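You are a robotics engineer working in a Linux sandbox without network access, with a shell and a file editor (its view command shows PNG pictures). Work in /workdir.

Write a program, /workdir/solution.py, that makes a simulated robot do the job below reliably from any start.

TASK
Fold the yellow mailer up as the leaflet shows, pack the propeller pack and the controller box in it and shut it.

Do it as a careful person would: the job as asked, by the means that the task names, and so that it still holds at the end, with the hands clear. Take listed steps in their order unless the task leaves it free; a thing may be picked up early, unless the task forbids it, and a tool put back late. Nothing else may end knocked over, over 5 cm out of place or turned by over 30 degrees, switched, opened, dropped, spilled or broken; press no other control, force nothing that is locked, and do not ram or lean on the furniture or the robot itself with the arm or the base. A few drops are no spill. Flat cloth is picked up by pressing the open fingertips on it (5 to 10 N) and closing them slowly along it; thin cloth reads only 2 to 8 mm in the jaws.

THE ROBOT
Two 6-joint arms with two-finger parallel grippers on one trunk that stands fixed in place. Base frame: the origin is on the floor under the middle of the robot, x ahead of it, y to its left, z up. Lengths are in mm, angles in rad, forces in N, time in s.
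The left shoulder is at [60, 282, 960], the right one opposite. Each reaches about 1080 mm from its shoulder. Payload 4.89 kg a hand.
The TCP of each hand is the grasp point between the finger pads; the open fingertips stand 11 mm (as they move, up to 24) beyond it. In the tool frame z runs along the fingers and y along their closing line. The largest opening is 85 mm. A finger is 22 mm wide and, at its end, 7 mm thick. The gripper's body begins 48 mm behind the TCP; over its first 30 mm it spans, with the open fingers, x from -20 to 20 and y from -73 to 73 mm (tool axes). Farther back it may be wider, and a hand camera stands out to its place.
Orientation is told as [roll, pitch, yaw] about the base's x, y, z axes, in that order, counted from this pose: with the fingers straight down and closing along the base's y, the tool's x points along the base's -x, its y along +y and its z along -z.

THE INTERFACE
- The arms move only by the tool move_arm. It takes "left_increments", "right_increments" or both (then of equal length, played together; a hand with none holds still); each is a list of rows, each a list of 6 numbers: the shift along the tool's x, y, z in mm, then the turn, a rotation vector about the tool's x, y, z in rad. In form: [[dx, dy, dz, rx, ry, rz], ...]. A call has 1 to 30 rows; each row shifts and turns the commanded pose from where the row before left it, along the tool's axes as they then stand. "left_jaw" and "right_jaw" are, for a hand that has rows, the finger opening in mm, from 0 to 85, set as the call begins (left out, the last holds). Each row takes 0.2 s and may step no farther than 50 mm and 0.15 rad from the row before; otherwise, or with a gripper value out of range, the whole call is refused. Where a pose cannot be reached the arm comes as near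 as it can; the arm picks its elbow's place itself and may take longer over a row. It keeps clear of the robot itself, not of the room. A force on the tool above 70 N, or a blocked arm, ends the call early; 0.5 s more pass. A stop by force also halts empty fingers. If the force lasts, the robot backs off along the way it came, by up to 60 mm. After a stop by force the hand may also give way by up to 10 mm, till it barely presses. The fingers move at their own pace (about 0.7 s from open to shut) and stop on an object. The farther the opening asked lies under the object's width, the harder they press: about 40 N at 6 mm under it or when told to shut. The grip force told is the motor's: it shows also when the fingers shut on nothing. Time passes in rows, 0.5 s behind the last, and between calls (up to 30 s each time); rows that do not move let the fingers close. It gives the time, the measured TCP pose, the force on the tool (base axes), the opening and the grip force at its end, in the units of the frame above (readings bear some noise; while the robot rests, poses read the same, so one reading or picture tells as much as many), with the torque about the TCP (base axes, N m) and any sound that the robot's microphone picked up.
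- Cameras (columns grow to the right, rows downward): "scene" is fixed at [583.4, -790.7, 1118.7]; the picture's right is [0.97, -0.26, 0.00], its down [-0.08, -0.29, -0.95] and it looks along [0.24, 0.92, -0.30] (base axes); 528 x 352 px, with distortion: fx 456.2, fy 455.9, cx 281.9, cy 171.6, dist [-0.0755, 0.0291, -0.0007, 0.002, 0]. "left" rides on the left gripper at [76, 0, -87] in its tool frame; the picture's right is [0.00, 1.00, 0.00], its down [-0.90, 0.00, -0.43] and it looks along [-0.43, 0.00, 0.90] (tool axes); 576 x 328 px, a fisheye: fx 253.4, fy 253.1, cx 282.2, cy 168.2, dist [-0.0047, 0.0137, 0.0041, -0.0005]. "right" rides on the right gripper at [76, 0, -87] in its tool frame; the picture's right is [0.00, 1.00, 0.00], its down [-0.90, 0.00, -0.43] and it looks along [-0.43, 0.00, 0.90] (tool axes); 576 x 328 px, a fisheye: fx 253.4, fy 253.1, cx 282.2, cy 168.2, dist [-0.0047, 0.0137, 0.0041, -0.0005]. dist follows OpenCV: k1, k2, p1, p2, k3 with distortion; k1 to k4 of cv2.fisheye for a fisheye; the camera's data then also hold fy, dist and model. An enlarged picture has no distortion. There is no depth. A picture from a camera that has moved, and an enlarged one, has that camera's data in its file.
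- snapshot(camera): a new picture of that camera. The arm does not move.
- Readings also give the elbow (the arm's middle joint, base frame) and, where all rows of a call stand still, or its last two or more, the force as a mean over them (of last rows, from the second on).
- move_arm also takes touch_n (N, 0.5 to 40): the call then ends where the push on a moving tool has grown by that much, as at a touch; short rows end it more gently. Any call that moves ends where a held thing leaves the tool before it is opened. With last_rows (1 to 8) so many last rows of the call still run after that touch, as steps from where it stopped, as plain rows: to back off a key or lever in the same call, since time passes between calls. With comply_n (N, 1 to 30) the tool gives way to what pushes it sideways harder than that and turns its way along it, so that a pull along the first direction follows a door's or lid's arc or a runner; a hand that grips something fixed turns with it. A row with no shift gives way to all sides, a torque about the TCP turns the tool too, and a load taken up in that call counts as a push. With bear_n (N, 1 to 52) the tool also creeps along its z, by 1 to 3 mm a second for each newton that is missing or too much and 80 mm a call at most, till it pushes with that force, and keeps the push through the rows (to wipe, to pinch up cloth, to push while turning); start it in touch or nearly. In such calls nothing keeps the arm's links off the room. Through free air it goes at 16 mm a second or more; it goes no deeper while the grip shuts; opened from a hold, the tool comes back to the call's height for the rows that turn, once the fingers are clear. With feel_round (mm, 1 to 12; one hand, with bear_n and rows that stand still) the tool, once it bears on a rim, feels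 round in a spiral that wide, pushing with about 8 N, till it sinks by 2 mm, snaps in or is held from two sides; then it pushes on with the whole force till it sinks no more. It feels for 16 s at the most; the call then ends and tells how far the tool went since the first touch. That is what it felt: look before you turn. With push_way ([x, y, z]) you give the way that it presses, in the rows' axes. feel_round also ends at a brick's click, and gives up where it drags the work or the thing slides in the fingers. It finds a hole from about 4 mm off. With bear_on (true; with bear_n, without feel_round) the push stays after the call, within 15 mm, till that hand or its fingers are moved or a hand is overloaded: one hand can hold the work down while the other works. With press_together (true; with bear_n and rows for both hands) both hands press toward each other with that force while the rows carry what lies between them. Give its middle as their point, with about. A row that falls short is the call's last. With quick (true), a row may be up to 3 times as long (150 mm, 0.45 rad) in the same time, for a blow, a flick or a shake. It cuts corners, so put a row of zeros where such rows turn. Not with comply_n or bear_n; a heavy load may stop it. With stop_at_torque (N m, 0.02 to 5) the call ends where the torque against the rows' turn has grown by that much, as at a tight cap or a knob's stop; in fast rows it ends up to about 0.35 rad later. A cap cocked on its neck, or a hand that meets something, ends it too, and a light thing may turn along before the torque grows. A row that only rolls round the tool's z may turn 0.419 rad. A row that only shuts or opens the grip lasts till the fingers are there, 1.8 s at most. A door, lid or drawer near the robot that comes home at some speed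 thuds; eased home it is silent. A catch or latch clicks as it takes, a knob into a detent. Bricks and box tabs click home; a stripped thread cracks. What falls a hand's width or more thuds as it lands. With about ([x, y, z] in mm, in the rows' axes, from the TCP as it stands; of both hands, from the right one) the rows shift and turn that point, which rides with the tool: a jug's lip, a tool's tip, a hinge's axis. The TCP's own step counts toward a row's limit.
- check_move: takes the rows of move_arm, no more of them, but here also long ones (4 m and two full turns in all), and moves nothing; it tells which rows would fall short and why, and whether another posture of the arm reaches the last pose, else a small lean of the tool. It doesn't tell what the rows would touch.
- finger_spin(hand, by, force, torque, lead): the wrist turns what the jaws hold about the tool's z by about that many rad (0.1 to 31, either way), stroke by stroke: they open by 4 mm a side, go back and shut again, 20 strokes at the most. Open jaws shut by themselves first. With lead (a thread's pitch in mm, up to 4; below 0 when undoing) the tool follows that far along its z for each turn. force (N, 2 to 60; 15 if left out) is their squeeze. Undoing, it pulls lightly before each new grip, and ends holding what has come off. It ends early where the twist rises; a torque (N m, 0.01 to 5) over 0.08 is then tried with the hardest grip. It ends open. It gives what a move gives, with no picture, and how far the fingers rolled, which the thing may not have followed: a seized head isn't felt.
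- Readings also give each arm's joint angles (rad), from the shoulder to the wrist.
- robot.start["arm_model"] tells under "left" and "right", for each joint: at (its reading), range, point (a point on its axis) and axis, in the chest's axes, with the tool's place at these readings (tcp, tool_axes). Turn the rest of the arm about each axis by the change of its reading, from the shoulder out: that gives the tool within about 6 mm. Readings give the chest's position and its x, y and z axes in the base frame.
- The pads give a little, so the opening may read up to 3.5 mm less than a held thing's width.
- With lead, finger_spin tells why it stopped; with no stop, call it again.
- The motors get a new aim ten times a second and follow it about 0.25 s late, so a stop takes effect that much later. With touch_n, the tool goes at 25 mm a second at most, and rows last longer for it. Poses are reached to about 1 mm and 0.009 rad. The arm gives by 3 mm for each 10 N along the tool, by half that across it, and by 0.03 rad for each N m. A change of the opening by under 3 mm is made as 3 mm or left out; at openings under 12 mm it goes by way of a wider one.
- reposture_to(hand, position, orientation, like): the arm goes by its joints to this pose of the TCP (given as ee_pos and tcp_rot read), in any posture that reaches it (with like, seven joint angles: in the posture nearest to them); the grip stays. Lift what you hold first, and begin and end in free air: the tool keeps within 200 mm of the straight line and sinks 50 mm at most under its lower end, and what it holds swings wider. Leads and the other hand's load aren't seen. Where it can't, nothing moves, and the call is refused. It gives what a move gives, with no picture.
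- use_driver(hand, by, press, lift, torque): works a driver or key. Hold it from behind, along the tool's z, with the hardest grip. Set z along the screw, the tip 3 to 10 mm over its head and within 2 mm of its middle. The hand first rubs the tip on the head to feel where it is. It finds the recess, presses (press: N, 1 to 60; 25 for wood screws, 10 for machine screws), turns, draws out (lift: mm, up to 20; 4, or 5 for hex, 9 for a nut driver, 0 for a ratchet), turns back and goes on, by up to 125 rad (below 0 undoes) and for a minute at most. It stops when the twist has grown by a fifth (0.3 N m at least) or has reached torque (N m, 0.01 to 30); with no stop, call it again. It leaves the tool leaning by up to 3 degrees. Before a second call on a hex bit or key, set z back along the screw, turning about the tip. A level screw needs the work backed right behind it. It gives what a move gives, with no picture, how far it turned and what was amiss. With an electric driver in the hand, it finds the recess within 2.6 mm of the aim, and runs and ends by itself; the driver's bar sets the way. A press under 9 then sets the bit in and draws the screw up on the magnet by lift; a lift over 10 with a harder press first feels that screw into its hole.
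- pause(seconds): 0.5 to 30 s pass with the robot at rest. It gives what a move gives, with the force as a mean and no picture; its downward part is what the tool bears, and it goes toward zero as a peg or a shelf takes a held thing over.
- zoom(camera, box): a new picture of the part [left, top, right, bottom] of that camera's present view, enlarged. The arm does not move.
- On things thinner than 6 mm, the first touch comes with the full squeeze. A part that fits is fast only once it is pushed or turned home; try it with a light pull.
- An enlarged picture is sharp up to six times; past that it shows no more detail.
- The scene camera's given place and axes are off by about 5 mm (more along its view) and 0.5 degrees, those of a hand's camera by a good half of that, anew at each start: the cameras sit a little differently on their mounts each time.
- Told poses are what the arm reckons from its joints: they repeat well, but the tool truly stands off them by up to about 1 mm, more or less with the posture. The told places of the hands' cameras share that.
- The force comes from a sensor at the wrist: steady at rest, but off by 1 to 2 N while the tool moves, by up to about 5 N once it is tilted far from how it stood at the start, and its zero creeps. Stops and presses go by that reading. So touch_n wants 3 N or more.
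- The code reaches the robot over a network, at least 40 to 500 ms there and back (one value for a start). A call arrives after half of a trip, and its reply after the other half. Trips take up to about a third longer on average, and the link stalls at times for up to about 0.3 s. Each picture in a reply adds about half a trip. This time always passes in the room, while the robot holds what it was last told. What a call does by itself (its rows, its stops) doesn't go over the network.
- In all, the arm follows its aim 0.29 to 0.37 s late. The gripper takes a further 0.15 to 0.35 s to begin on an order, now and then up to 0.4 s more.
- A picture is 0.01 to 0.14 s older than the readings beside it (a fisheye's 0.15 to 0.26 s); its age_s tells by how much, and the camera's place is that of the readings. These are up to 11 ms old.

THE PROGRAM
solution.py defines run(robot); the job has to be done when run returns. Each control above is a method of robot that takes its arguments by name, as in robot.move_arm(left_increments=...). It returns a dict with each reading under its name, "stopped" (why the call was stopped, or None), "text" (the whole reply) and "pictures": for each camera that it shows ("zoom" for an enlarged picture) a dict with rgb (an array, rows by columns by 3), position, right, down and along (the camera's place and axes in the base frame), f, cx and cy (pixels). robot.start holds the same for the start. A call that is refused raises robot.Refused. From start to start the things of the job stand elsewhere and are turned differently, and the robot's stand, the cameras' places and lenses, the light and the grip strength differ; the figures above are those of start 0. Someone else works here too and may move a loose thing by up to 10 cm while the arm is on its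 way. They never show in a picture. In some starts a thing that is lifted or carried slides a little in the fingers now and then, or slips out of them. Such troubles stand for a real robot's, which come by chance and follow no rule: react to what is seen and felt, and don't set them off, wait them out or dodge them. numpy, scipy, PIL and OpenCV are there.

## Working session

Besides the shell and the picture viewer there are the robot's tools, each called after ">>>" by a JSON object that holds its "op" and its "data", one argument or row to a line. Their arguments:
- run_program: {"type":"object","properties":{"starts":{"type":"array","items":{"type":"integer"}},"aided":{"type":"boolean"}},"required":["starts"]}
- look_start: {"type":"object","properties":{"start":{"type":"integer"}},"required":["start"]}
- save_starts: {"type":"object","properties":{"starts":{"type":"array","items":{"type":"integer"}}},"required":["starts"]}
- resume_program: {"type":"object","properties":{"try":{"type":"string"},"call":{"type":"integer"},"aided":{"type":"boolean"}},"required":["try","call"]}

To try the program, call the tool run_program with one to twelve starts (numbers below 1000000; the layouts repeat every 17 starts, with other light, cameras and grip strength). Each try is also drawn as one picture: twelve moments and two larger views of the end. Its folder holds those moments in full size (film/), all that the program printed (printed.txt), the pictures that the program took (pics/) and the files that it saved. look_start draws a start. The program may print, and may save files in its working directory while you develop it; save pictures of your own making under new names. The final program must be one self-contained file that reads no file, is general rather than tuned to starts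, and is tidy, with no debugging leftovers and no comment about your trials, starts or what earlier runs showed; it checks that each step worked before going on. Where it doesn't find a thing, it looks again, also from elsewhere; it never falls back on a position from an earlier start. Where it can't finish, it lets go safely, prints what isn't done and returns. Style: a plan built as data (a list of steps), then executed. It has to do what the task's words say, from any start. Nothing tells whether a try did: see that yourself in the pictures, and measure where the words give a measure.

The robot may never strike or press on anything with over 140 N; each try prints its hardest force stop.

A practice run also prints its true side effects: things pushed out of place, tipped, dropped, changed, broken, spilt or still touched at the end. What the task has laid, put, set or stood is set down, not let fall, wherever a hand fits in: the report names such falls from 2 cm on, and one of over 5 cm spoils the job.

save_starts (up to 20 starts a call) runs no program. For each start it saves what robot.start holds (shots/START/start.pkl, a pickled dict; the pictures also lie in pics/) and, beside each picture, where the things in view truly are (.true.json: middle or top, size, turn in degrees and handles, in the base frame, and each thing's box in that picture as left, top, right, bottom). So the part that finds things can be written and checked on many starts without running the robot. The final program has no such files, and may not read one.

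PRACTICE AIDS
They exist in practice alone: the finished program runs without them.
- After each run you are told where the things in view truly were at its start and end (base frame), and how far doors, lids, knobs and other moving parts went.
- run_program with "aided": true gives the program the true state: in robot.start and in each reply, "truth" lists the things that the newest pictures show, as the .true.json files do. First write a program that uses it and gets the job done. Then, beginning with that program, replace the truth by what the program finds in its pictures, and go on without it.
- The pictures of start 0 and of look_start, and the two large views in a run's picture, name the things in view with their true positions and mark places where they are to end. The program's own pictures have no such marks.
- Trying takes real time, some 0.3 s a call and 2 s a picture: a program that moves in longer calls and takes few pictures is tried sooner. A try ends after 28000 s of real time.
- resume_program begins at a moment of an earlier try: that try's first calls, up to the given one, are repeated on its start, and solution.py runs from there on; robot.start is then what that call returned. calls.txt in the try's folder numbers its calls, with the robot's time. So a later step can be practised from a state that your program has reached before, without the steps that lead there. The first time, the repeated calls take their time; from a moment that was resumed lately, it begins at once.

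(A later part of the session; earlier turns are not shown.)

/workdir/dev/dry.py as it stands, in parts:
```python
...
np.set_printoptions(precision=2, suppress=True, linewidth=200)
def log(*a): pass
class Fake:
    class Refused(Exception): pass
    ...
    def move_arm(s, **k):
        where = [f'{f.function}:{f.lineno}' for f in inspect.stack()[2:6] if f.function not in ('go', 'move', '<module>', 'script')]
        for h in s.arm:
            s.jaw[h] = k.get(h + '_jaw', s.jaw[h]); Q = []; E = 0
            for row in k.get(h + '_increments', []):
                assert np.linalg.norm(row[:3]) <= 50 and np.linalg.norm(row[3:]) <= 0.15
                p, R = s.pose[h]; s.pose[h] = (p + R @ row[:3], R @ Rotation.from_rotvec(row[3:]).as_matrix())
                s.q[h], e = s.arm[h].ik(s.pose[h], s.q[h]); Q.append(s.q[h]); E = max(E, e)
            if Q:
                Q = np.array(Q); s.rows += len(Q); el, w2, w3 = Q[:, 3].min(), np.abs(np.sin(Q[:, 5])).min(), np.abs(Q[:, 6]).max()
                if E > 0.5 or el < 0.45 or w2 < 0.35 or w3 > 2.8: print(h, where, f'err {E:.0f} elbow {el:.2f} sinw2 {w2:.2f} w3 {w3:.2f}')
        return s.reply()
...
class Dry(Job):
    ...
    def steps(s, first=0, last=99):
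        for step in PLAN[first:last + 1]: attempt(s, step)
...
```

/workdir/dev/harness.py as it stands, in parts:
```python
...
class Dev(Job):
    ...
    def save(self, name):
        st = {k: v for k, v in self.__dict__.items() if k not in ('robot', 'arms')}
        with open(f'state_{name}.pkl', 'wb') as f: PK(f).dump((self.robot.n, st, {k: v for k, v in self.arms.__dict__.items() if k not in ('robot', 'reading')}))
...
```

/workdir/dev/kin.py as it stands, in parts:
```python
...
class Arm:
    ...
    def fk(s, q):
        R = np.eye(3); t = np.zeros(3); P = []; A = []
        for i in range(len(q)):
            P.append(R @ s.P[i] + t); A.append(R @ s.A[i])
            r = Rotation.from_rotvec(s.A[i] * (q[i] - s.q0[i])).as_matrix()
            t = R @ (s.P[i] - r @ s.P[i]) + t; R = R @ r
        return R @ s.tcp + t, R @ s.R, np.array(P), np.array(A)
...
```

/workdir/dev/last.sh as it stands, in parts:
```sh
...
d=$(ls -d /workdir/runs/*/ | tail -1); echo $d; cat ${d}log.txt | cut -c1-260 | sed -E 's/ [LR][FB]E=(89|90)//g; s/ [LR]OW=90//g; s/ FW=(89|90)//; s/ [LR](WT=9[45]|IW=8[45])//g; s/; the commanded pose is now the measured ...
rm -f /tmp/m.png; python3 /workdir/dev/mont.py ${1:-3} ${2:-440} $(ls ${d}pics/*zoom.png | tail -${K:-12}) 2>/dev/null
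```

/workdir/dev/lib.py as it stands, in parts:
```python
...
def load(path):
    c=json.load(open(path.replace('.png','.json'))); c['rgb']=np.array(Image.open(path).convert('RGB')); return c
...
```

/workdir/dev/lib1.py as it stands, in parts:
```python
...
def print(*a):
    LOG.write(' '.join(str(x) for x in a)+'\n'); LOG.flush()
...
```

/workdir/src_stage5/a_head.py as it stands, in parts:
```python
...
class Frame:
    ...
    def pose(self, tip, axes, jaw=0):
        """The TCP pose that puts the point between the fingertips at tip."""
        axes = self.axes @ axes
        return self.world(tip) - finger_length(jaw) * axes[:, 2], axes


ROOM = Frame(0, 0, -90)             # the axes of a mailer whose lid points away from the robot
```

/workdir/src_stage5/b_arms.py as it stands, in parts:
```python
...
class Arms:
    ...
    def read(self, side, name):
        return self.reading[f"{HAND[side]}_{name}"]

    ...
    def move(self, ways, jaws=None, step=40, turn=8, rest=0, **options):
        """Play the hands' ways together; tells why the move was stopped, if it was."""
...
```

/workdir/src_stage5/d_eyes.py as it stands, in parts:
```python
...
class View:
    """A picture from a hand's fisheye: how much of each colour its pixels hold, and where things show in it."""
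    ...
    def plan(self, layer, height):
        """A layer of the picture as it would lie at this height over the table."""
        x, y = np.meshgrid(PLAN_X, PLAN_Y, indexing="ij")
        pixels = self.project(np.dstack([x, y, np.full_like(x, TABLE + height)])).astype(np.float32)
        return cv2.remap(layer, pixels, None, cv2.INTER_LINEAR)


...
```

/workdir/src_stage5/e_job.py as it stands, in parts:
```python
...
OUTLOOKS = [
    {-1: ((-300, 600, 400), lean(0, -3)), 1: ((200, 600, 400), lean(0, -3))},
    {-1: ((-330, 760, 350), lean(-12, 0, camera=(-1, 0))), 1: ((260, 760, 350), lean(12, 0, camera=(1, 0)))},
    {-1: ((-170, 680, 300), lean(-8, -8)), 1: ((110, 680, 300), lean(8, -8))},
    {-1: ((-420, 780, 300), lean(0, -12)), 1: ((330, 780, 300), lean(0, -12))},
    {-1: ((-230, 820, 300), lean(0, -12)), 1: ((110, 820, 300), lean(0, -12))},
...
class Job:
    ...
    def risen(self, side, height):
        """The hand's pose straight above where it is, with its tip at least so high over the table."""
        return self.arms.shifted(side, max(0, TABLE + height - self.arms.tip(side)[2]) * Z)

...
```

View /workdir/runs/054_start32/film.png

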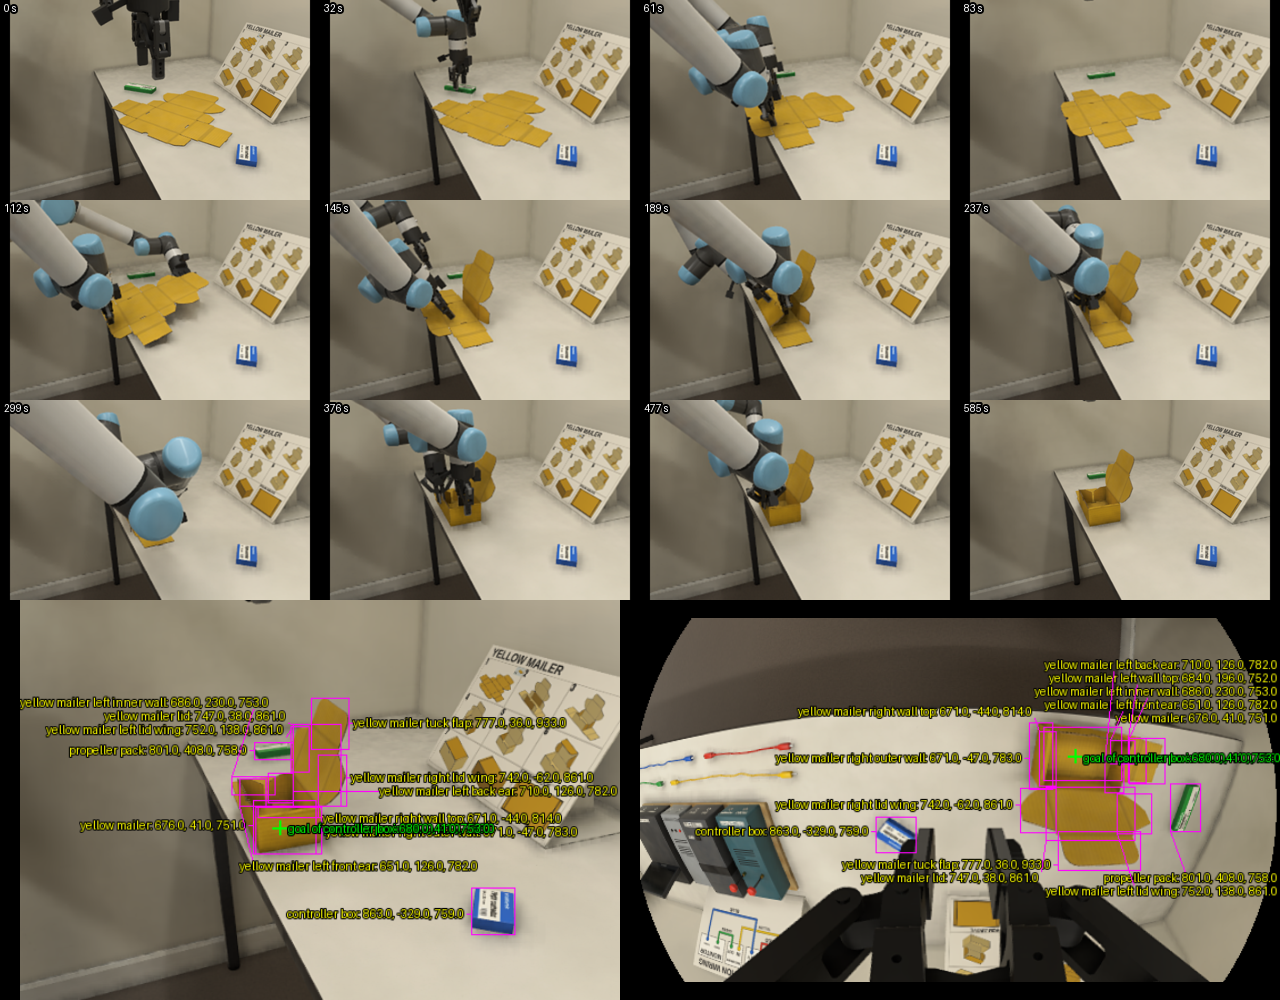

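```bash
cd /workdir; sed -n 155,175p runs/054_start32/calls.txt | cut -c1-200; cat dev/kin.py | head -50; sed -n 1,40p dev/lib.py; for i in $(seq 0 16); do python3 - <<E
import json,glob
T={}
for f in glob.glob('shots/$i/pics/*.true.json'):
    d=json.load(open(f))
    for t in (d if isinstance(d,list) else d.get('things',d)): T[t['name']]=t
print($i, [ (n,T[n].get('centre')) for n in T if n=='red plug'])
E
done
```

```text
155 436.6 s move_arm
156 437.8 s move_arm
157 441.9 s move_arm
158 447.4 s move_arm
159 447.7 s snapshot
160 452.0 s move_arm
161 452.3 s snapshot
162 460.0 s move_arm
163 464.4 s move_arm
164 466.4 s move_arm
165 467.9 s move_arm
166 470.5 s move_arm
167 472.0 s move_arm
168 473.6 s move_arm
169 476.7 s move_arm
170 477.9 s move_arm
171 480.0 s move_arm
172 481.4 s move_arm
173 482.7 s move_arm
174 483.9 s move_arm
175 485.3 s move_arm
import pickle, numpy as np
from scipy.spatial.transform import Rotation
class Arm:
    def __init__(s, start, hand):
        st = pickle.load(open(f'/workdir/shots/{start}/start.pkl', 'rb'))
        m = st['arm_model'][hand]; s.m = m
        s.chest = np.array(st['chest position'], float)
        s.q0 = np.array(m['at']); s.range = np.array(m['range'])
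        s.P = np.array(m['point'], float) + s.chest; s.A = np.array(m['axis'], float)
        s.free = [0, 1, 3, 4, 5, 6]
        s.tcp = np.array(m['tcp'], float) + s.chest; s.R = np.array(m['tool_axes'], float).T
    def fk(s, q):
        R = np.eye(3); t = np.zeros(3); P = []; A = []
        for i in range(len(q)):
            P.append(R @ s.P[i] + t); A.append(R @ s.A[i])
            r = Rotation.from_rotvec(s.A[i] * (q[i] - s.q0[i])).as_matrix()
            t = R @ (s.P[i] - r @ s.P[i]) + t; R = R @ r
        return R @ s.tcp + t, R @ s.R, np.array(P), np.array(A)
    def ik(s, pose, q=None, n=60):
        q = s.q0.copy() if q is None else q.copy()
        for _ in range(n):
            p, R, P, A = s.fk(q)
            e = np.r_[(pose[0] - p) / 300, Rotation.from_matrix(pose[1] @ R.T).as_rotvec()]
            if np.linalg.norm(e) < 1e-4: break
            Jm = np.vstack([np.cross(A, p - P).T / 300, A.T])[:, s.free]
            d = Jm.T @ np.linalg.solve(Jm @ Jm.T + 1e-3 * np.eye(6), e)
            q[s.free] += d * min(1, 0.3 / np.abs(d).max()); q = np.clip(q, s.range[:, 0], s.range[:, 1])
        return q, np.linalg.norm(e) * 300
import glob, json, pickle, time, sys
exec(''.join(open(f).read() for f in sorted(glob.glob('/workdir/src/*.py'))))
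from PIL import Image
np.set_printoptions(precision=1, suppress=True, linewidth=200)
def load(path):
    c=json.load(open(path.replace('.png','.json'))); c['rgb']=np.array(Image.open(path).convert('RGB')); return c
def truth(s):
    T={}
    for f in glob.glob(f'/workdir/shots/{s}/pics/*.true.json'):
        d=json.load(open(f))
        for t in (d if isinstance(d,list) else d['things']): T[t['name']]=t
    return T
def overlay(v,faces,scale=2):
    im=cv2.resize(v.picture['rgb'],None,fx=scale,fy=scale,interpolation=cv2.INTER_CUBIC)
    m=cv2.resize(v.draw(faces),None,fx=scale,fy=scale)>0.5
    im[m&~ndimage.binary_erosion(m)]=(255,0,255); return im
0 []
1 [('red plug', [651.0, -403.0, 757.0])]
2 [('red plug', [651.0, -452.0, 757.0])]
3 [('red plug', [701.0, -403.0, 757.0])]
4 [('red plug', [651.0, -453.0, 757.0])]
5 [('red plug', [651.0, -503.0, 757.0])]
6 []
7 [('red plug', [651.0, -453.0, 757.0])]
8 [('red plug', [651.0, -403.0, 757.0])]
9 [('red plug', [651.0, -503.0, 757.0])]
10 [('red plug', [651.0, -353.0, 757.0])]
11 []
12 [('red plug', [701.0, -503.0, 757.0])]
13 []
14 [('red plug', [651.0, -503.0, 757.0])]
15 [('red plug', [652.0, -552.0, 757.0])]
16 [('red plug', [651.0, -453.0, 757.0])]
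```

```bash
cd /workdir; cat > /tmp/p.py <<'E'
exec(open('/workdir/dev/lib.py').read())
PLAN_X, PLAN_Y = np.arange(450, 1350, 2.0), np.arange(-200, 1100, 2.0)
ims=[]
for run in ('054_start32','054_start30','054_start19'):
    f=sorted(glob.glob(f'/workdir/runs/{run}/pics/*left.png'))[1]
    v=View(load(f),np.zeros(6)); im=v.plan(v.picture['rgb'],0)[::-1,::-1].copy()
    for y in range(400,1000,100):
        c=int((PLAN_Y[-1]-y)/2); im[:,c]=(255,0,0); cv2.putText(im,str(y),(c+2,12),0,0.4,(255,0,0))
    ims.append(im[:,:450])
Image.fromarray(np.hstack(ims)).save('/tmp/m.png')
E
python3 /tmp/p.py
python3 - <<'E'
s=open('/workdir/dev/dry.py').read()
if 'YM' not in s:
    s=s.replace("Q.append(s.q[h]); E = max(E, e)","Q.append(s.q[h]); E = max(E, e); YM = max(YM, np.abs(s.arm[h].fk(s.q[h])[2][:, 1]).max()); YP = s.arm[h].fk(s.q[h])[2] if YM == np.abs(s.arm[h].fk(s.q[h])[2][:, 1]).max() else YP")
    s=s.replace("Q = []; E = 0","Q = []; E = 0; YM = 0; YP = None")
    s=s.replace("                if E > 0.5","                if h == 'left' and YM > YLIM: print(h, where[-2:], f'ymax {YM:.0f} joint', np.abs(YP[:, 1]).argmax(), YP[np.abs(YP[:, 1]).argmax()].round())\n                if E > 0.5")
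    s=s.replace("def log(*a): pass","def log(*a): pass\nYLIM = 9999")
    open('/workdir/dev/dry.py','w').write(s)
E
python3 dev/dry.py 600,40 <<'E'
YLIM=490
def script(j):
    for p in OUTLOOKS:
        j.arms.move({side: [j.risen(side, 260), ROOM.pose(*pose)] for side, pose in p.items()})
    j.steps(8,23)
E
python3 -c "
import sys; sys.path.insert(0,'/workdir/dev')
from kin import *
a=Arm(0,'left'); print(a.P.round()); print(a.A.round(2)); print(a.tcp)"
```

```text
edge 600.0 y 40.0
left [] ymax 497 joint 4 [ 643.  497. 1363.]
left [] ymax 497 joint 4 [ 643.  497. 1363.]
left [] ymax 525 joint 4 [ 603.  525. 1290.]
left [] ymax 525 joint 4 [ 603.  525. 1290.]
left ['back_wall:761', 'attempt:1077'] ymax 499 joint 4 [ 798.  499. 1050.]
left ['ear:798', 'ears:806'] ymax 518 joint 4 [ 652.  518. 1052.]
left ['ear:800', 'ears:806'] ymax 504 joint 4 [ 542.  504. 1033.]
left ['ear:798', 'ears:806'] ymax 509 joint 4 [ 444.  509. 1059.]
left ['ear:800', 'ears:806'] ymax 505 joint 4 [ 561.  505. 1068.]
left ['hover:518', 'inspect:45'] ymax 505 joint 4 [ 561.  505. 1223.]
left ['hover:518', 'side_wall:840'] ymax 565 joint 4 [ 540.  565. 1057.]
left ['side_wall:842', 'attempt:1077'] ymax 548 joint 4 [543. 548. 979.]
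left ['side_wall:844', 'attempt:1077'] ymax 530 joint 4 [546. 530. 975.]
left ['pick:634', 'fetch:899'] ymax 527 joint 4 [ 679.  527. 1058.]
left ['grasp:649', 'pick:642'] ymax 527 joint 4 [ 679.  527. 1051.]
left ['grasp:651', 'pick:642'] ymax 527 joint 4 [ 679.  527. 1019.]
left ['grasp:653', 'pick:642'] ymax 527 joint 4 [ 679.  527. 1019.]
left ['carry:659', 'pick:643'] ymax 527 joint 4 [ 679.  527. 1044.]
left ['carry:659', 'fetch:900'] ymax 527 joint 4 [ 679.  527. 1044.]
left ['wing:982', 'attempt:1077'] ymax 538 joint 4 [ 738.  538. 1048.]
left ['wing:983', 'attempt:1077'] ymax 498 joint 4 [ 727.  498. 1029.]
left ['wing:987', 'attempt:1077'] ymax 572 joint 4 [ 702.  572. 1119.]
left ['hover:518', 'inspect:45'] ymax 572 joint 4 [ 702.  572. 1149.]
 rows 1825
[[  60.  420.  960.]
 [  60.  282.  960.]
 [  60.  282.  960.]
 [  81.  413. 1384.]
 [ 463.  414. 1299.]
 [ 464.  287. 1299.]
 [ 564.  288. 1199.]]
[[ 0.  0. -1.]
 [-0.  1.  0.]
 [ 0.  0.  0.]
 [-0.  1.  0.]
 [ 0. -1.  0.]
 [ 1.  0.  0.]
 [-0.  0.  1.]]
[ 563.8  287.7 1057.2]
```

View /tmp/m.png

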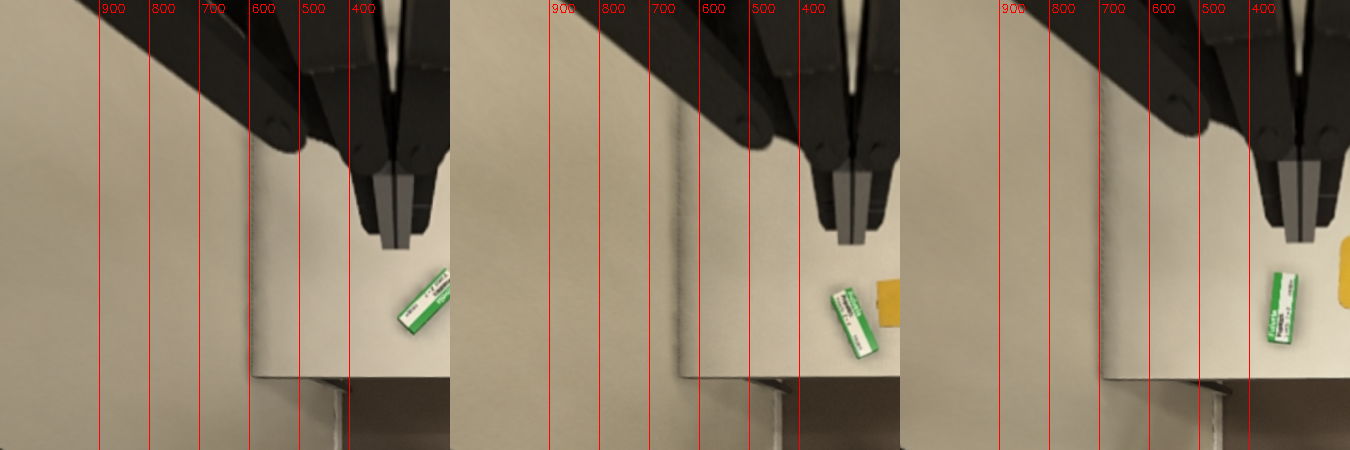

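```bash
cd /workdir && wc -l src/*.py && cat src/e_job.py
```

```text
   94 src/a_head.py
  104 src/b_arms.py
   68 src/c_shapes.py
  214 src/d_eyes.py
  621 src/e_job.py
 1101 total


# ---------------------------------------------------------------- the job

# Pairs of hand poses (tip and axes in ROOM) from which the table is searched.
OUTLOOKS = [
    {-1: ((-300, 600, 400), lean(0, -3)), 1: ((200, 600, 400), lean(0, -3))},
    {-1: ((-330, 760, 350), lean(-12, 0, camera=(-1, 0))), 1: ((260, 760, 350), lean(12, 0, camera=(1, 0)))},
    {-1: ((-170, 680, 300), lean(-8, -8)), 1: ((110, 680, 300), lean(8, -8))},
    {-1: ((-420, 780, 300), lean(0, -12)), 1: ((330, 780, 300), lean(0, -12))},
    {-1: ((-230, 820, 300), lean(0, -12)), 1: ((110, 820, 300), lean(0, -12))},
]


class Job:
    def __init__(self, robot):
        self.robot, self.arms = robot, Arms(robot)
        self.mounts = {side: np.zeros(6) for side in HAND}      # how each camera sits off its told place
        self.edge = self.bare = None                            # the table's near edge and a plan of its bare parts
        self.box, self.folds = None, {}                         # the mailer's frame and the angles of its creases
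        self.items = {}                                         # the items' frames
        self.holding = set()                                    # the hands that grip the mailer
        self.loads = {}                                         # for a hand that carries an item: it and the grasp
        self.attempt = 0                                        # how often the present step has failed

    # ------------------------------------------------------------ moving about

    def at(self, tip, axes, jaw=0):
        return self.box.pose(tip, axes, jaw)

    def risen(self, side, height):
        """The hand's pose straight above where it is, with its tip at least so high over the table."""
        return self.arms.shifted(side, max(0, TABLE + height - self.arms.tip(side)[2]) * Z)

    def hover(self, side, tip, axes, jaw=0, height=130):
        """Rise, cross over at a safe height and come down to tip."""
        over = self.at((tip[0], tip[1], max(height, tip[2])), axes, jaw)
        self.arms.go(side, self.risen(side, height), over, self.at(tip, axes, jaw), jaw=jaw)

    def aside(self, side):
        """Take a free hand out of the other's way."""
        self.hover(side, (side * 250, -30, 150), lean(side * 20, 0, camera=(side, 0)), height=150)

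    def press(self, side, u, v, axes, height, jaw=0, force=35):
        """Hold the card down with the fingertips."""
        level = CARD + lowest(axes)
        self.hover(side, (u, v, level + 6), axes, jaw, height)
        self.arms.go(side, self.at((u, v, level - force / STIFFNESS), axes, jaw), step=4, rest=1)
        require(self.arms.read(side, "force")[2] > force / 3, "there is no card to hold down")

    def hold(self, side):
        """Grip the front wall with this hand alone and bear down on it."""
        arms, axes = self.arms, lean(side * 25, 0, camera=(side, 0))
        if side in self.holding:
            return
        self.release(-side)
        self.aside(-side)
        z, jaw = (47, 22) if self.folds.get(f"{HAND[side]} outer wall", 0) > 45 else (34, 30)
        self.hover(side, (side * 200, -53, 110), axes, jaw, height=110)
        arms.go(side, self.at((side * 50, -53, 100), axes, jaw), self.at((side * 50, -53, 75), axes, jaw))
        arms.go(side, self.at((side * 32, -52, z), axes, jaw), step=15)
        self.holding.add(side)
        arms.go(side, jaw=0, rest=4)
        arms.go(side, arms.shifted(side, -5 * Z), step=3, rest=1)
        require(1.5 < arms.read(side, "grip_width") < 8, "the fingers missed the front wall")

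    def release(self, *sides):
        """Let go of the mailer and draw the fingers back."""
        arms, sides = self.arms, self.holding.intersection(sides)
        if sides:
            arms.move({side: [arms.shifted(side, 4.5 * Z)] for side in sides})
            arms.move({side: [] for side in sides}, {side: 24 for side in sides}, rest=3)
            arms.move({side: [arms.shifted(side, -70 * arms.aim[side][1][:, 2])] for side in sides})
            self.holding -= sides

    def withdraw(self):
        """Set down what is carried, let go of the mailer and lift both hands clear."""
        arms = self.arms
        self.release(*HAND)
        for side in list(self.loads):
            self.unload(side)
        arms.move({side: [(arms.measured(side)[0] + 2 * Z, arms.aim[side][1])] for side in HAND}, rest=1)
        arms.move({side: [arms.shifted(side, -40 * arms.aim[side][1][:, 2])] for side in HAND})
        arms.move({side: [self.risen(side, 270)] for side in HAND})
        arms.move({side: [*arms.unwound(side), ROOM.pose(*pose)] for side, pose in OUTLOOKS[0].items()})

    # ------------------------------------------------------------ looking

    def view(self, side):
        return View(self.robot.snapshot(camera=HAND[side])["pictures"][HAND[side]], self.mounts[side])

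    def views_from(self, poses):
        self.arms.move({side: [self.risen(side, 260), ROOM.pose(*pose)] for side, pose in poses.items()},
                       {side: 0 for side in poses}, rest=3)
        return [self.view(side) for side in poses]

    def search(self, what, find, views=(), least=1):
        """What find makes of some views, or else of new ones from more and more outlooks; and those views."""
        found = find(views) if views else None
        if found is None:
            views = []
            for count, poses in enumerate(OUTLOOKS, 1):
                views += self.views_from(poses)
                found = find(views) if count >= least else None
                if found is not None:
                    break
        require(found is not None, f"the {what} is not to be seen")
        return found, views

    def survey(self):
        """Find the flat blank, the table's edge and the items, and learn how the cameras sit."""
        frame, views = self.search("blank", find_blank, least=3)
        self.box, self.bare = calibrate(views, frame), plan_of(views, "white") > 0.5
        self.edge, _ = self.search("table's edge", find_edge, views)
        for item in (CONTROLLER, PROPELLERS):
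            self.items[item], _ = self.search(item.name, lambda views: find_item(views, item), views)

    def inspect(self, side, wanted=()):
        """Look at the mailer with a free hand and note its place and folds, above all those wanted in some range."""
        expected = {name: np.mean(wanted[name]) for name in wanted}
        for shift in (0, 40):
            views = []
            for v, axes in ((0, lean(side * 18, 0, camera=(side, 0))), (-50, lean(side * 15, -10))):
                tip = side * (120 + shift), v - shift, 270 + shift
                self.arms.go(side, self.risen(side, 260), self.at(tip, axes), jaw=0, rest=3)
                views.append(self.view(side))
            found = follow_mailer(views, self.box, {**self.folds, **expected}, list(expected))
            if found:
                self.box, self.folds = found
                return views
        raise Failed("the mailer does not look as it should")

    def amiss(self, wanted):
        """Which folds, as last seen, are outside their wanted ranges."""
        angles = {name: self.folds.get(name, 0) for name in wanted}
        return ", ".join(f"the {name} stands at {angles[name]:.0f} degrees"
                         for name, (low, high) in wanted.items() if not low <= angles[name] <= high)

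    # ------------------------------------------------------------ carrying the items

    def side_of(self, item):
        return -1 if self.items[item].origin[1] > 40 else 1

    def pick(self, side, item):
        """Take an item across its width, from the side of the shoulder, and lift it a little."""
        arms, width = self.arms, item.size[1]
        arms.go(side, *arms.unwound(side))
        for _ in range(5):
            frame = self.items[item].facing(SHOULDER[side])
            toward = frame.local(SHOULDER[side])[:2]
            tilt = unit(toward) * np.clip((np.linalg.norm(toward) - 850) / 4, 0, 25)
            axes = lean(tilt[0], np.clip(tilt[1], -7, 7), camera=(-1, 0))
            height = max(45, min(110, arms.tip(side)[2] - TABLE))
            arms.go(side, *[frame.pose((0, 0, z), axes, width) for z in (height, 45)], jaw=85, rest=3)
            self.items[item], _ = self.search(item.name, lambda views: find_item(views, item), [self.view(side)])
            seen = self.items[item]
            if np.linalg.norm(seen.origin - frame.origin) < 8 and abs(wrap(seen.yaw - frame.yaw, 180)) < 8:
                break
        else:
            raise Failed(f"the {item.name} does not stay where it is seen")
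        frame = seen.like(frame)
        self.grasp(side, item, frame, axes, level=0, spare=22)
        self.carry(side, (frame, 25))
        return frame

    def grasp(self, side, item, frame, axes, level, spare):
        """Come down round an item, with so much to spare between the fingers, and take hold of it."""
        arms, width = self.arms, item.size[1]
        arms.go(side, *[frame.pose((0, 0, level + z), axes, width) for z in (30, 12)], jaw=width + spare, step=10, rest=1)
        require(arms.read(side, "force")[2] < 6, f"the fingers do not get round the {item.name}")
        arms.go(side, frame.pose((0, 0, level + 6), axes, width), rest=1)
        self.loads[side] = item, axes
        arms.go(side, jaw=width - 3, rest=4)

    def carry(self, side, *way, **options):
        """Take the item in this hand through frames, each with the level of its bottom."""
        item, axes = self.loads[side]
        width = item.size[1]
        self.arms.go(side, *[frame.pose((0, 0, 6 + level), axes, width) for frame, level in way], **options)
        self.items[item] = way[-1][0]
        require(width - 2 < self.arms.read(side, "grip_width") < width + 4, f"the {item.name} is not in the fingers")

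    def set_down(self, side, frame, level):
        """Lower the carried item until it rests at this level, and let go of it."""
        arms, (item, _) = self.arms, self.loads[side]
        self.carry(side, (frame, level + 12), step=12, rest=1)
        require(arms.read(side, "force")[2] < 8, f"the {item.name} does not go down")
        self.carry(side, (frame, level - 0.5), step=4, rest=2)
        arms.go(side, jaw=item.size[1] + 7, rest=3)
        del self.loads[side]
        arms.go(side, self.risen(side, 110), step=25, rest=3)

    def unload(self, side):
        """Put back on the table, beside the mailer, what a hand may still carry."""
        arms, (item, _) = self.arms, self.loads[side]
        frame = self.items[item]
        if arms.read(side, "grip_width") > item.size[1] - 2:
            arms.move({side: [self.risen(side, 85)]})
            arms.move({side: [arms.shifted(side, (frame.origin - arms.tip(side)) * (1, 1, 0))]})
            arms.move({side: [arms.shifted(side, (TABLE + 6 - arms.tip(side)[2]) * Z)]}, step=10, touch_n=6)
        arms.move({side: []}, {side: item.size[1] + 12}, rest=3)
        del self.loads[side]

    # ------------------------------------------------------------ making ready

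    def next_stage(self, box):
        """Where one stroke takes the blank on its way to lie with its front wall over the table's edge."""
        turn = wrap(ROOM.yaw - box.yaw)
        step = np.clip(turn, -37, 37)
        return Frame(self.edge + 70 + min(abs(turn - step), 70), 40, box.yaw + step)

    def working_room(self):
        """A plan of where the blank will pass and the hands will work low over the table."""
        faces, box = [], self.box
        for _ in range(6):
            stage = self.next_stage(box)
            for part in span(0, 1, 0.125):
                faces += mailer_faces(box.moved(*(stage.origin - box.origin)[:2] * part, (stage.yaw - box.yaw) * part), {})
            box = stage
        faces.append(box.world([(u, v, 0) for u, v in symmetric((280, -120), (280, 120))]))
        return ndimage.distance_transform_edt(~covered(faces)) * 2 < 20

    def park(self, item):
        """If an item lies in the way or far off, move it to a bare place beside the working room."""
        side, busy = self.side_of(item), self.working_room()
        frame, (length, width, _) = self.items[item], item.size
        place = covered(item_faces(frame, item))
        if not (busy & place).any() and np.linalg.norm(frame.local(SHOULDER[side])[:2]) < 860:
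            return
        free = (self.bare | ndimage.binary_dilation(place, iterations=8)) & ~busy & (PLAN_X[:, None] > self.edge + 30)
        spots = np.argwhere(ndimage.minimum_filter(free, (length // 2 + 12, width // 2 + 24)))
        spots = np.column_stack([PLAN_X[spots[:, 0]], PLAN_Y[spots[:, 1]]])
        spots = spots[(np.linalg.norm(spots - SHOULDER[side][:2], axis=1) < 855) & (side * (40 - spots[:, 1]) > 260)]
        if len(spots):
            goal = Frame(*min(spots, key=lambda spot: np.linalg.norm(spot - (self.edge + 200, 40 - side * 370))), 0)
            self.pick(side, item)
            self.carry(side, (goal, 25), step=30)
            self.set_down(side, goal, 0)

    def align(self):
        """Slide the blank, stroke by stroke under both hands' fingertips, to the table's edge."""
        arms = self.arms
        for _ in range(10):
            box, stage = self.box, self.next_stage(self.box)
            turn, shift = stage.yaw - box.yaw, stage.origin - box.origin
            if abs(turn) < 3 and abs(shift[0]) < 5 and abs(shift[1]) < 20:
                return
            turn, shift = 1.35 * turn, shift + np.clip(0.15 * shift, -8, 8)
            parts = span(0, 1, 1 / (3 + abs(turn) / 4 + np.linalg.norm(shift) / 8))
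            frames = [Frame(*(box.origin + shift * part)[:2], ROOM.yaw + turn * (part - 0.5)) for part in parts]
            ways = {side: [frame.pose((side * 100, 0, 1), lean(side * 12, -12)) for frame in frames] for side in HAND}
            arms.together({side: [self.risen(side, 110), *[(way[0][0] + z * Z, way[0][1]) for z in (110, 12)]]
                           for side, way in ways.items()}, {side: 0 for side in HAND})
            arms.together({side: way[:1] for side, way in ways.items()}, step=4)
            arms.together(ways, rest=1)
            self.box, _ = self.search("blank", find_blank, self.views_from(OUTLOOKS[2]))
        raise Failed("the blank does not follow the hands")

    # ------------------------------------------------------------ folding the tray
    # A crease keeps a little over half of its deepest bend, so each one is bent far past square.

    def back_wall(self):
        """Tip the blank over the table's edge, get a finger under the lid, and swing lid and back wall over.

        The lid meets the hand that holds the floor down and is bent back by it, out of the way of later steps.
        """
        arms, tipper = self.arms, lean(15, -10)

        def arc(angle):
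            u, radius = np.interp(angle, (10, 80, 112), (-54, -48, -20)), np.interp(angle, (80, 112), (190, 50))
< truncated lines 278-322 >
...          place, axes = arc(angle)
            return place + self.box.axes @ (side * out, 0, up), axes

        self.arms.go(side, off(-70, 80, 90), off(-70, 70, 20), jaw=0)
        self.arms.go(side, *map(arc, span(-70, 164, 9)), rest=10)
        self.arms.go(side, *map(arc, span(164, 60, 15)), off(60, 50, 90))

    def ears(self, side):
        self.hold(-side)
        self.aside(side)
        for end in (1, -1):
            self.ear(side, end)

    def square_back(self, side):
        """Push the back wall upright again, which has given way while its ears were bent."""
        def at(u, v, z):
            return self.at((side * u, v, z), lean(side * 58, 0, camera=(side, 0)))

        self.hold(-side)
        self.aside(side)
        self.arms.go(side, at(180, 85, 90), at(110, 85, 36), at(72, 85, 36))
        self.arms.go(side, at(72, 61 - 2 * self.attempt, 36), step=5, rest=3)
        self.arms.go(side, at(72, 80, 36), at(180, 80, 80))

    def side_wall(self, side):
        """Raise a side wall, roll it over the ears and pinch it shut; the hand goes on holding it."""
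        arms = self.arms
        self.hold(-side)
        self.aside(side)
        place, axes = arms.aim[-side]

        def tilt(angle):
            foot, turn = self.box.world((-side * 90, 0, 0)), rot(-side * self.box.axes[:, 1], angle)
            return foot + turn @ (place + 4 * Z - foot), turn @ axes

        def rise(angle):
            radius = np.interp(angle, (30, 70), (114, 99))
            out, up = radius * cos(angle) + 9 * sin(angle), radius * sin(angle) - 9 * cos(angle)
            return self.at((side * (88.3 + out), 0, 1.5 + up), lean(side * np.interp(angle, (30, 90), (45, 25))))

        def roll(angle, jaw=0):
            radius = 36 + jaw / 10
            out, up = radius * cos(angle) + 8 * sin(angle) + jaw / 2, radius * sin(angle) - 3 * cos(angle)
            return self.at((side * (88.3 + out), 0, 64.5 + up), lean(side * np.interp(angle, (105, 150), (25, 5))), jaw)

        self.hover(side, (side * 245, 0, 16), lean(side * 45), height=90)
        arms.go(-side, *map(tilt, span(0, 13, 2)))
        arms.go(side, rise(11))
        arms.go(-side, *map(tilt, span(13, 0, 2)), (place, axes))
        arms.go(side, *map(rise, span(11, 90, 6)), *map(roll, span(96, 152, 6)))
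        self.holding.add(side)
        for jaw in (21, 42, 62):
            arms.go(side, roll(152, jaw), jaw=jaw, step=6, rest=2)
        arms.go(side, self.at((side * 80, 0, 60), lean(side * 3), 62), self.at((side * 76, 0, 42), lean(), 62), step=6)
        for jaw, z in ((42, 38), (42, 20), (32, 18), (24, 18), (18, 18), (13, 18)):
            arms.nudge(side, self.at((side * (91.5 - jaw / 2), 0, z), lean(), jaw), jaw, step=4, rest=2)
        arms.nudge(side, self.at((side * 85, 25, 30), lean(0, -40), 13), 13, step=5, turn=4)
        for jaw, z in ((0, 30), (0, 22), (13, 10), (0, 16)):
            arms.nudge(side, self.at((side * 85, 25, z), lean(0, -40)), jaw, step=4, rest=4)
        require(7.5 < arms.read(side, "grip_width") < 12, f"the {HAND[side]} wall is not three layers thick")
        self.release(-side)

    def seat(self, side):
        """Press a side wall's top down, so that its tab snaps into the floor."""
        arms, axes = self.arms, lean(side * 5)
        self.release(*HAND)
        self.aside(-side)
        self.hover(side, (side * 84, 0, 76), axes, height=100)
        arms.go(side, self.at((side * 84, 0, 58), axes), step=3, rest=4)
        height = arms.tip(side)[2] - TABLE
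        self.hover(side, (side * 180, -30, 130), axes)
        require(62 < height < 68.5, f"the {HAND[side]} wall is {height:.0f} mm high")

    # ------------------------------------------------------------ packing

    def lid_back(self):
        """How far the open lid leans back from upright."""
        return 90 - self.folds["back wall"] - self.folds["lid"]

    @staticmethod
    def on_lid(back, u, along, ahead=0):
        """A point of the lid when it leans back by so much from upright."""
        return vec(0, 52, 64.3) + rot(X, -back) @ (u, -ahead, along)

    def open_lid(self):
        """Bend the lid back, so that a hand has room in the tray."""
        arms, axes = self.arms, lean(25, -25)

        def arc(back):
            return self.at(self.on_lid(back, 20, 85, 1.5 + lowest(axes, rot(X, -back) @ Y)), axes)

        self.hold(-1)
        self.aside(1)
        arms.go(1, arc(-20), *map(arc, span(-20, 42, 6)), jaw=0)
        arms.wait(4)
        arms.go(1, *map(arc, span(42, -5, 12)), self.at((60, -10, 180), axes))

    def berth(self, side, item, u=0):
        """The frame in which this hand lays an item in the mailer, or holds it so far to the side of that."""
        return self.box.slid((u, item.v, 0), item.turn).facing(self.box.world((side * 1000, -1000, 0)))

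    def fetch(self, side, item):
        """Bring an item from the table to over the mailer; gives the frame in which it is to go down."""
        self.aside(side)
        taken, beside = self.pick(side, item), self.berth(side, item, side * 250)
        self.carry(side, (Frame(*taken.origin[:2], 0), 25), (beside, 25), step=30)
        self.inspect(-side)
        self.aside(-side)
        self.carry(side, (beside, 75), rest=3)
        seen = find_item([self.view(side)], item, 75, near=beside)
        require(seen is not None, f"the {item.name} hangs askew in the fingers")
        slid = beside.local(seen.origin)[0]
        require(abs(slid) < item.size[0] / 3, f"the {item.name} has slid in the fingers")
        goal = self.berth(side, item).slid(-slid * X)
        self.carry(side, (goal, 75), step=30)
        self.items[item] = beside
        return goal

    def pack(self, item):
        """Lay an item in the middle of the mailer, clear of where the wings and the tuck flap will go."""
        arms, side = self.arms, self.side_of(item)
        views = self.inspect(-side)
        for _ in range(4):
            goal, lying = self.berth(side, item), find_item(views, item, item.level, near=self.box)
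            if lying is None or (np.abs(self.box.local(lying.origin)[:2]) > (70, 40)).any():
                goal = self.fetch(side, item)
            elif (np.abs(goal.local(np.vstack(item_faces(lying, item)))[:, :2]) < np.add(item.size[:2], item.play) / 2).all():
                return
            else:
                lying, axes = lying.like(goal), lean(camera=(-1, 0))
                self.aside(-side)
                self.aside(side)
                arms.go(side, lying.pose((0, 0, 110), axes), jaw=item.size[1] + 12)
                self.grasp(side, item, lying, axes, item.level, spare=12)
                self.carry(side, (lying, item.level + 12))
            self.set_down(side, goal, item.level)
            views = [self.view(side)]
            self.aside(side)
            views += self.inspect(side)
        raise Failed(f"the {item.name} does not lie right in the mailer")

    # ------------------------------------------------------------ shutting

    def tuck_flap(self):
        """Pinch the tuck flap and turn it forward, then push it on round with one finger."""
        arms = self.arms
        self.hold(-1)
        self.aside(1)
        back = self.lid_back()
        crease = self.on_lid(back, 25, 99.7)

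        def grip(angle, jaw=3):
            turn = rot(X, angle)
            return self.at(crease + 32 * turn[:, 2], turn @ lean(camera=(1, 0)), jaw)

        def push(angle):
            turn, tilt = rot(X, angle), rot(X, np.interp(angle, (70, 135), (70, 40)))
            return self.at(crease + turn @ (0, 1.5, 38) - 30 * tilt[:, 1], tilt @ lean(camera=(1, 0)), 60)

        first = np.clip(self.folds.get("tuck flap", 0) - back, 15, 70)
        place, axes = grip(first)
        arms.go(1, *[(place + self.box.axes @ (u, 10, 0), axes) for u in (220, 0)], jaw=80)
        arms.nudge(1, grip(first), 0, rest=5)
        require(1.5 < arms.read(1, "grip_width") < 8, "the fingers missed the tuck flap")
        arms.go(1, *map(grip, span(first, 70, 5)))
        arms.go(1, jaw=60, rest=4)
        arms.nudge(1, push(70), 60, step=10)
        arms.go(1, *map(push, span(70, 150, 6)), rest=8)
        arms.go(1, *map(push, span(150, 70, 14)))
        arms.go(1, arms.shifted(1, -70 * arms.aim[1][1][:, 2]))

    def wing(self, side):
        """Sweep a wing of the lid forward and round, then pinch it against the lid."""
        arms = self.arms
        self.hold(-side)
        self.aside(side)
        back = self.lid_back()
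        axes = rot(X, -back) @ lean(side * 55, 0, camera=(side, 0))

        def at(out, ahead, along, jaw=50):
            return self.at(self.on_lid(back, side * (83.3 + out), along, ahead - jaw / 2), axes, jaw)

        def arc(angle):
            radius, along = np.interp(angle, (70, 110), (44, 32)), np.interp(angle, (70, 110), (42, 52))
            ahead = radius * sin(angle) - 1.5 * cos(angle) - np.interp(angle, (80, 100), (7, 0))
            return at(radius * cos(angle) + 1.5 * sin(angle), ahead, along)

        arms.go(side, at(90, -24, 60), at(44, -24, 42), jaw=50)
        arms.go(side, *map(arc, span(0, 140, 8)), step=10)
        arms.nudge(side, at(-30, 10.5, 52, 12), 12, rest=12)
        arms.go(side, jaw=50, rest=3)
        arms.nudge(side, at(-10, 30, 52), 50, step=10)
        arms.go(side, at(40, 30, 70), at(130, 30, 110))

    def shut(self):
        """Bring the lid down with one hand while the other steers the tuck flap in behind the front wall."""
        arms, front = self.arms, lean(20, -45, camera=(0, 1))
        self.release(*HAND)
        self.aside(-1)
        self.aside(1)
        start = self.lid_back()
        halfway = min(start, -30)

        def behind(back, gap=0):
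            axes, normal = lean(np.interp(back, (-60, 10), (-22, -38)), 8), rot(X, -back) @ Y
            tip = self.on_lid(back, 0, np.interp(back, (-60, -30), (72, 86)))
            return self.at(tip + (1.5 + lowest(axes, normal) + gap) * normal, axes)

        def before(back, bend):
            turn, along = rot(X, bend - back), np.interp(back, (-72, -52), (19, 35))
            return self.at(self.on_lid(back, 0, 99.7) + turn @ (0, 1.5 + lowest(front, turn[:, 1]), along), front)

        place, axes = behind(start, 20)
        arms.go(-1, (place + self.box.axes @ (-150, 10, 10), axes), (place, axes), jaw=0)
        if start > halfway:     # the lid's crease is stiff at first, and the mailer has to be held against it
            self.hover(1, (20, -52, 72), front, height=110)
            arms.go(1, self.at((20, -52, 57), front), step=4, rest=1)
            arms.go(-1, *map(behind, span(start, -46, 4)), step=8, rest=10)
            arms.go(-1, *map(behind, span(-46, halfway, 4)))
            arms.go(1, *[self.at(tip, front) for tip in ((20, -52, 67), (10, -62, 76), (0, -95, 95))])
        if start > -60:         # the flap is not behind the front wall yet
            arms.go(-1, behind(halfway), step=8)
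            arms.go(1, self.at((0, -90, 165), front), before(halfway, 50))
            arms.go(1, *[before(halfway, bend) for bend in span(50, 110, 8)], step=8)
            backs = span(halfway, -72, 2)
            bends = np.interp(backs, (-72, -60, -45, -30), (110, 118, 118, 110))
            arms.together({-1: list(map(behind, backs)), 1: list(map(before, backs, bends))})
            arms.go(1, self.at((0, -110, 110), front), self.at((150, -110, 150), front))
        arms.go(-1, *map(behind, span(-72, -100, 2)), step=8, rest=4)
        self.aside(-1)


# ---------------------------------------------------------------- the plan

# After a step's action, the hand named as its eye looks whether these folds lie in their ranges.
Step = namedtuple("Step", "what action arguments eye folds", defaults=((), None, {}))
LEFT, RIGHT = -1, 1


def ears_in(side):
    return {f"{HAND[side]} {end} ear": (65, 112) for end in ("back", "front")}


def wall_rolled(side):
    return {f"{HAND[side]} outer wall": (80, 100), f"{HAND[side]} wall top": (40, 140), f"{HAND[side]} inner wall": (40, 140)}


MAKING_READY = [
    Step("find the blank and the items", Job.survey),
    Step("move the controller box out of the way", Job.park, (CONTROLLER,)),
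    Step("move the propeller pack out of the way", Job.park, (PROPELLERS,)),
    Step("slide the blank to the table's edge", Job.align),
]
PLAN = 2 * MAKING_READY + [         # the second round sees to whatever has been shifted in the first
    Step("raise the back wall", Job.back_wall, (), LEFT, {"back wall": (81, 97), "lid": (-32, -8)}),
    Step("raise the front wall", Job.front_wall, (), LEFT, {"front wall": (78, 100)}),
    Step("fold in the left ears", Job.ears, (LEFT,), LEFT, ears_in(LEFT)),
    Step("fold in the right ears", Job.ears, (RIGHT,), RIGHT, ears_in(RIGHT)),
    Step("square the back wall", Job.square_back, (RIGHT,), RIGHT, {"back wall": (85, 99)}),
    Step("roll the right wall over its ears", Job.side_wall, (RIGHT,), LEFT, wall_rolled(RIGHT)),
    Step("roll the left wall over its ears", Job.side_wall, (LEFT,), RIGHT, wall_rolled(LEFT)),
    Step("open the lid wide", Job.open_lid, (), RIGHT, {"lid": (-32, -11)}),
    Step("press the left wall home", Job.seat, (LEFT,), LEFT),
    Step("press the right wall home", Job.seat, (RIGHT,)),
    Step("pack the controller box", Job.pack, (CONTROLLER,)),
    Step("pack the propeller pack", Job.pack, (PROPELLERS,)),
    Step("fold the tuck flap", Job.tuck_flap, (), RIGHT, {"tuck flap": (65, 110)}),
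    Step("fold the right wing", Job.wing, (RIGHT,), RIGHT, {"right wing": (70, 106)}),
    Step("fold the left wing", Job.wing, (LEFT,), LEFT, {"left wing": (70, 106)}),
    Step("shut the lid", Job.shut, (), RIGHT, {"lid": (83, 99), "tuck flap": (75, 105)}),
]
ATTEMPTS = 4


def attempt(job, step):
    """Do a step, unless its folds are right already, and check it; after a failure, first see how things stand."""
    if job.attempt and not (job.folds or step.folds):
        job.survey()
    elif job.attempt:
        job.inspect(step.eye or RIGHT, step.folds)
    if step.folds and not job.amiss(step.folds):
        return
    step.action(job, *step.arguments)
    if step.eye:
        job.inspect(step.eye, step.folds)
        require(not job.amiss(step.folds), job.amiss(step.folds))


def execute(job, plan):
    """Work through a plan, with a few attempts at each step; gives the steps that are not done."""
    for number, step in enumerate(plan):
        for job.attempt in range(ATTEMPTS):
            try:
                attempt(job, step)
                break
            except (Failed, job.robot.Refused) as trouble:
                print(f"Trouble with '{step.what}': {trouble}")
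                job.withdraw()
        else:
            return plan[number:]
    job.withdraw()
    return []


def run(robot):
    left = execute(Job(robot), PLAN)
    print("Not done: " + "; ".join(step.what for step in left) if left else "The mailer is packed and shut.")
```

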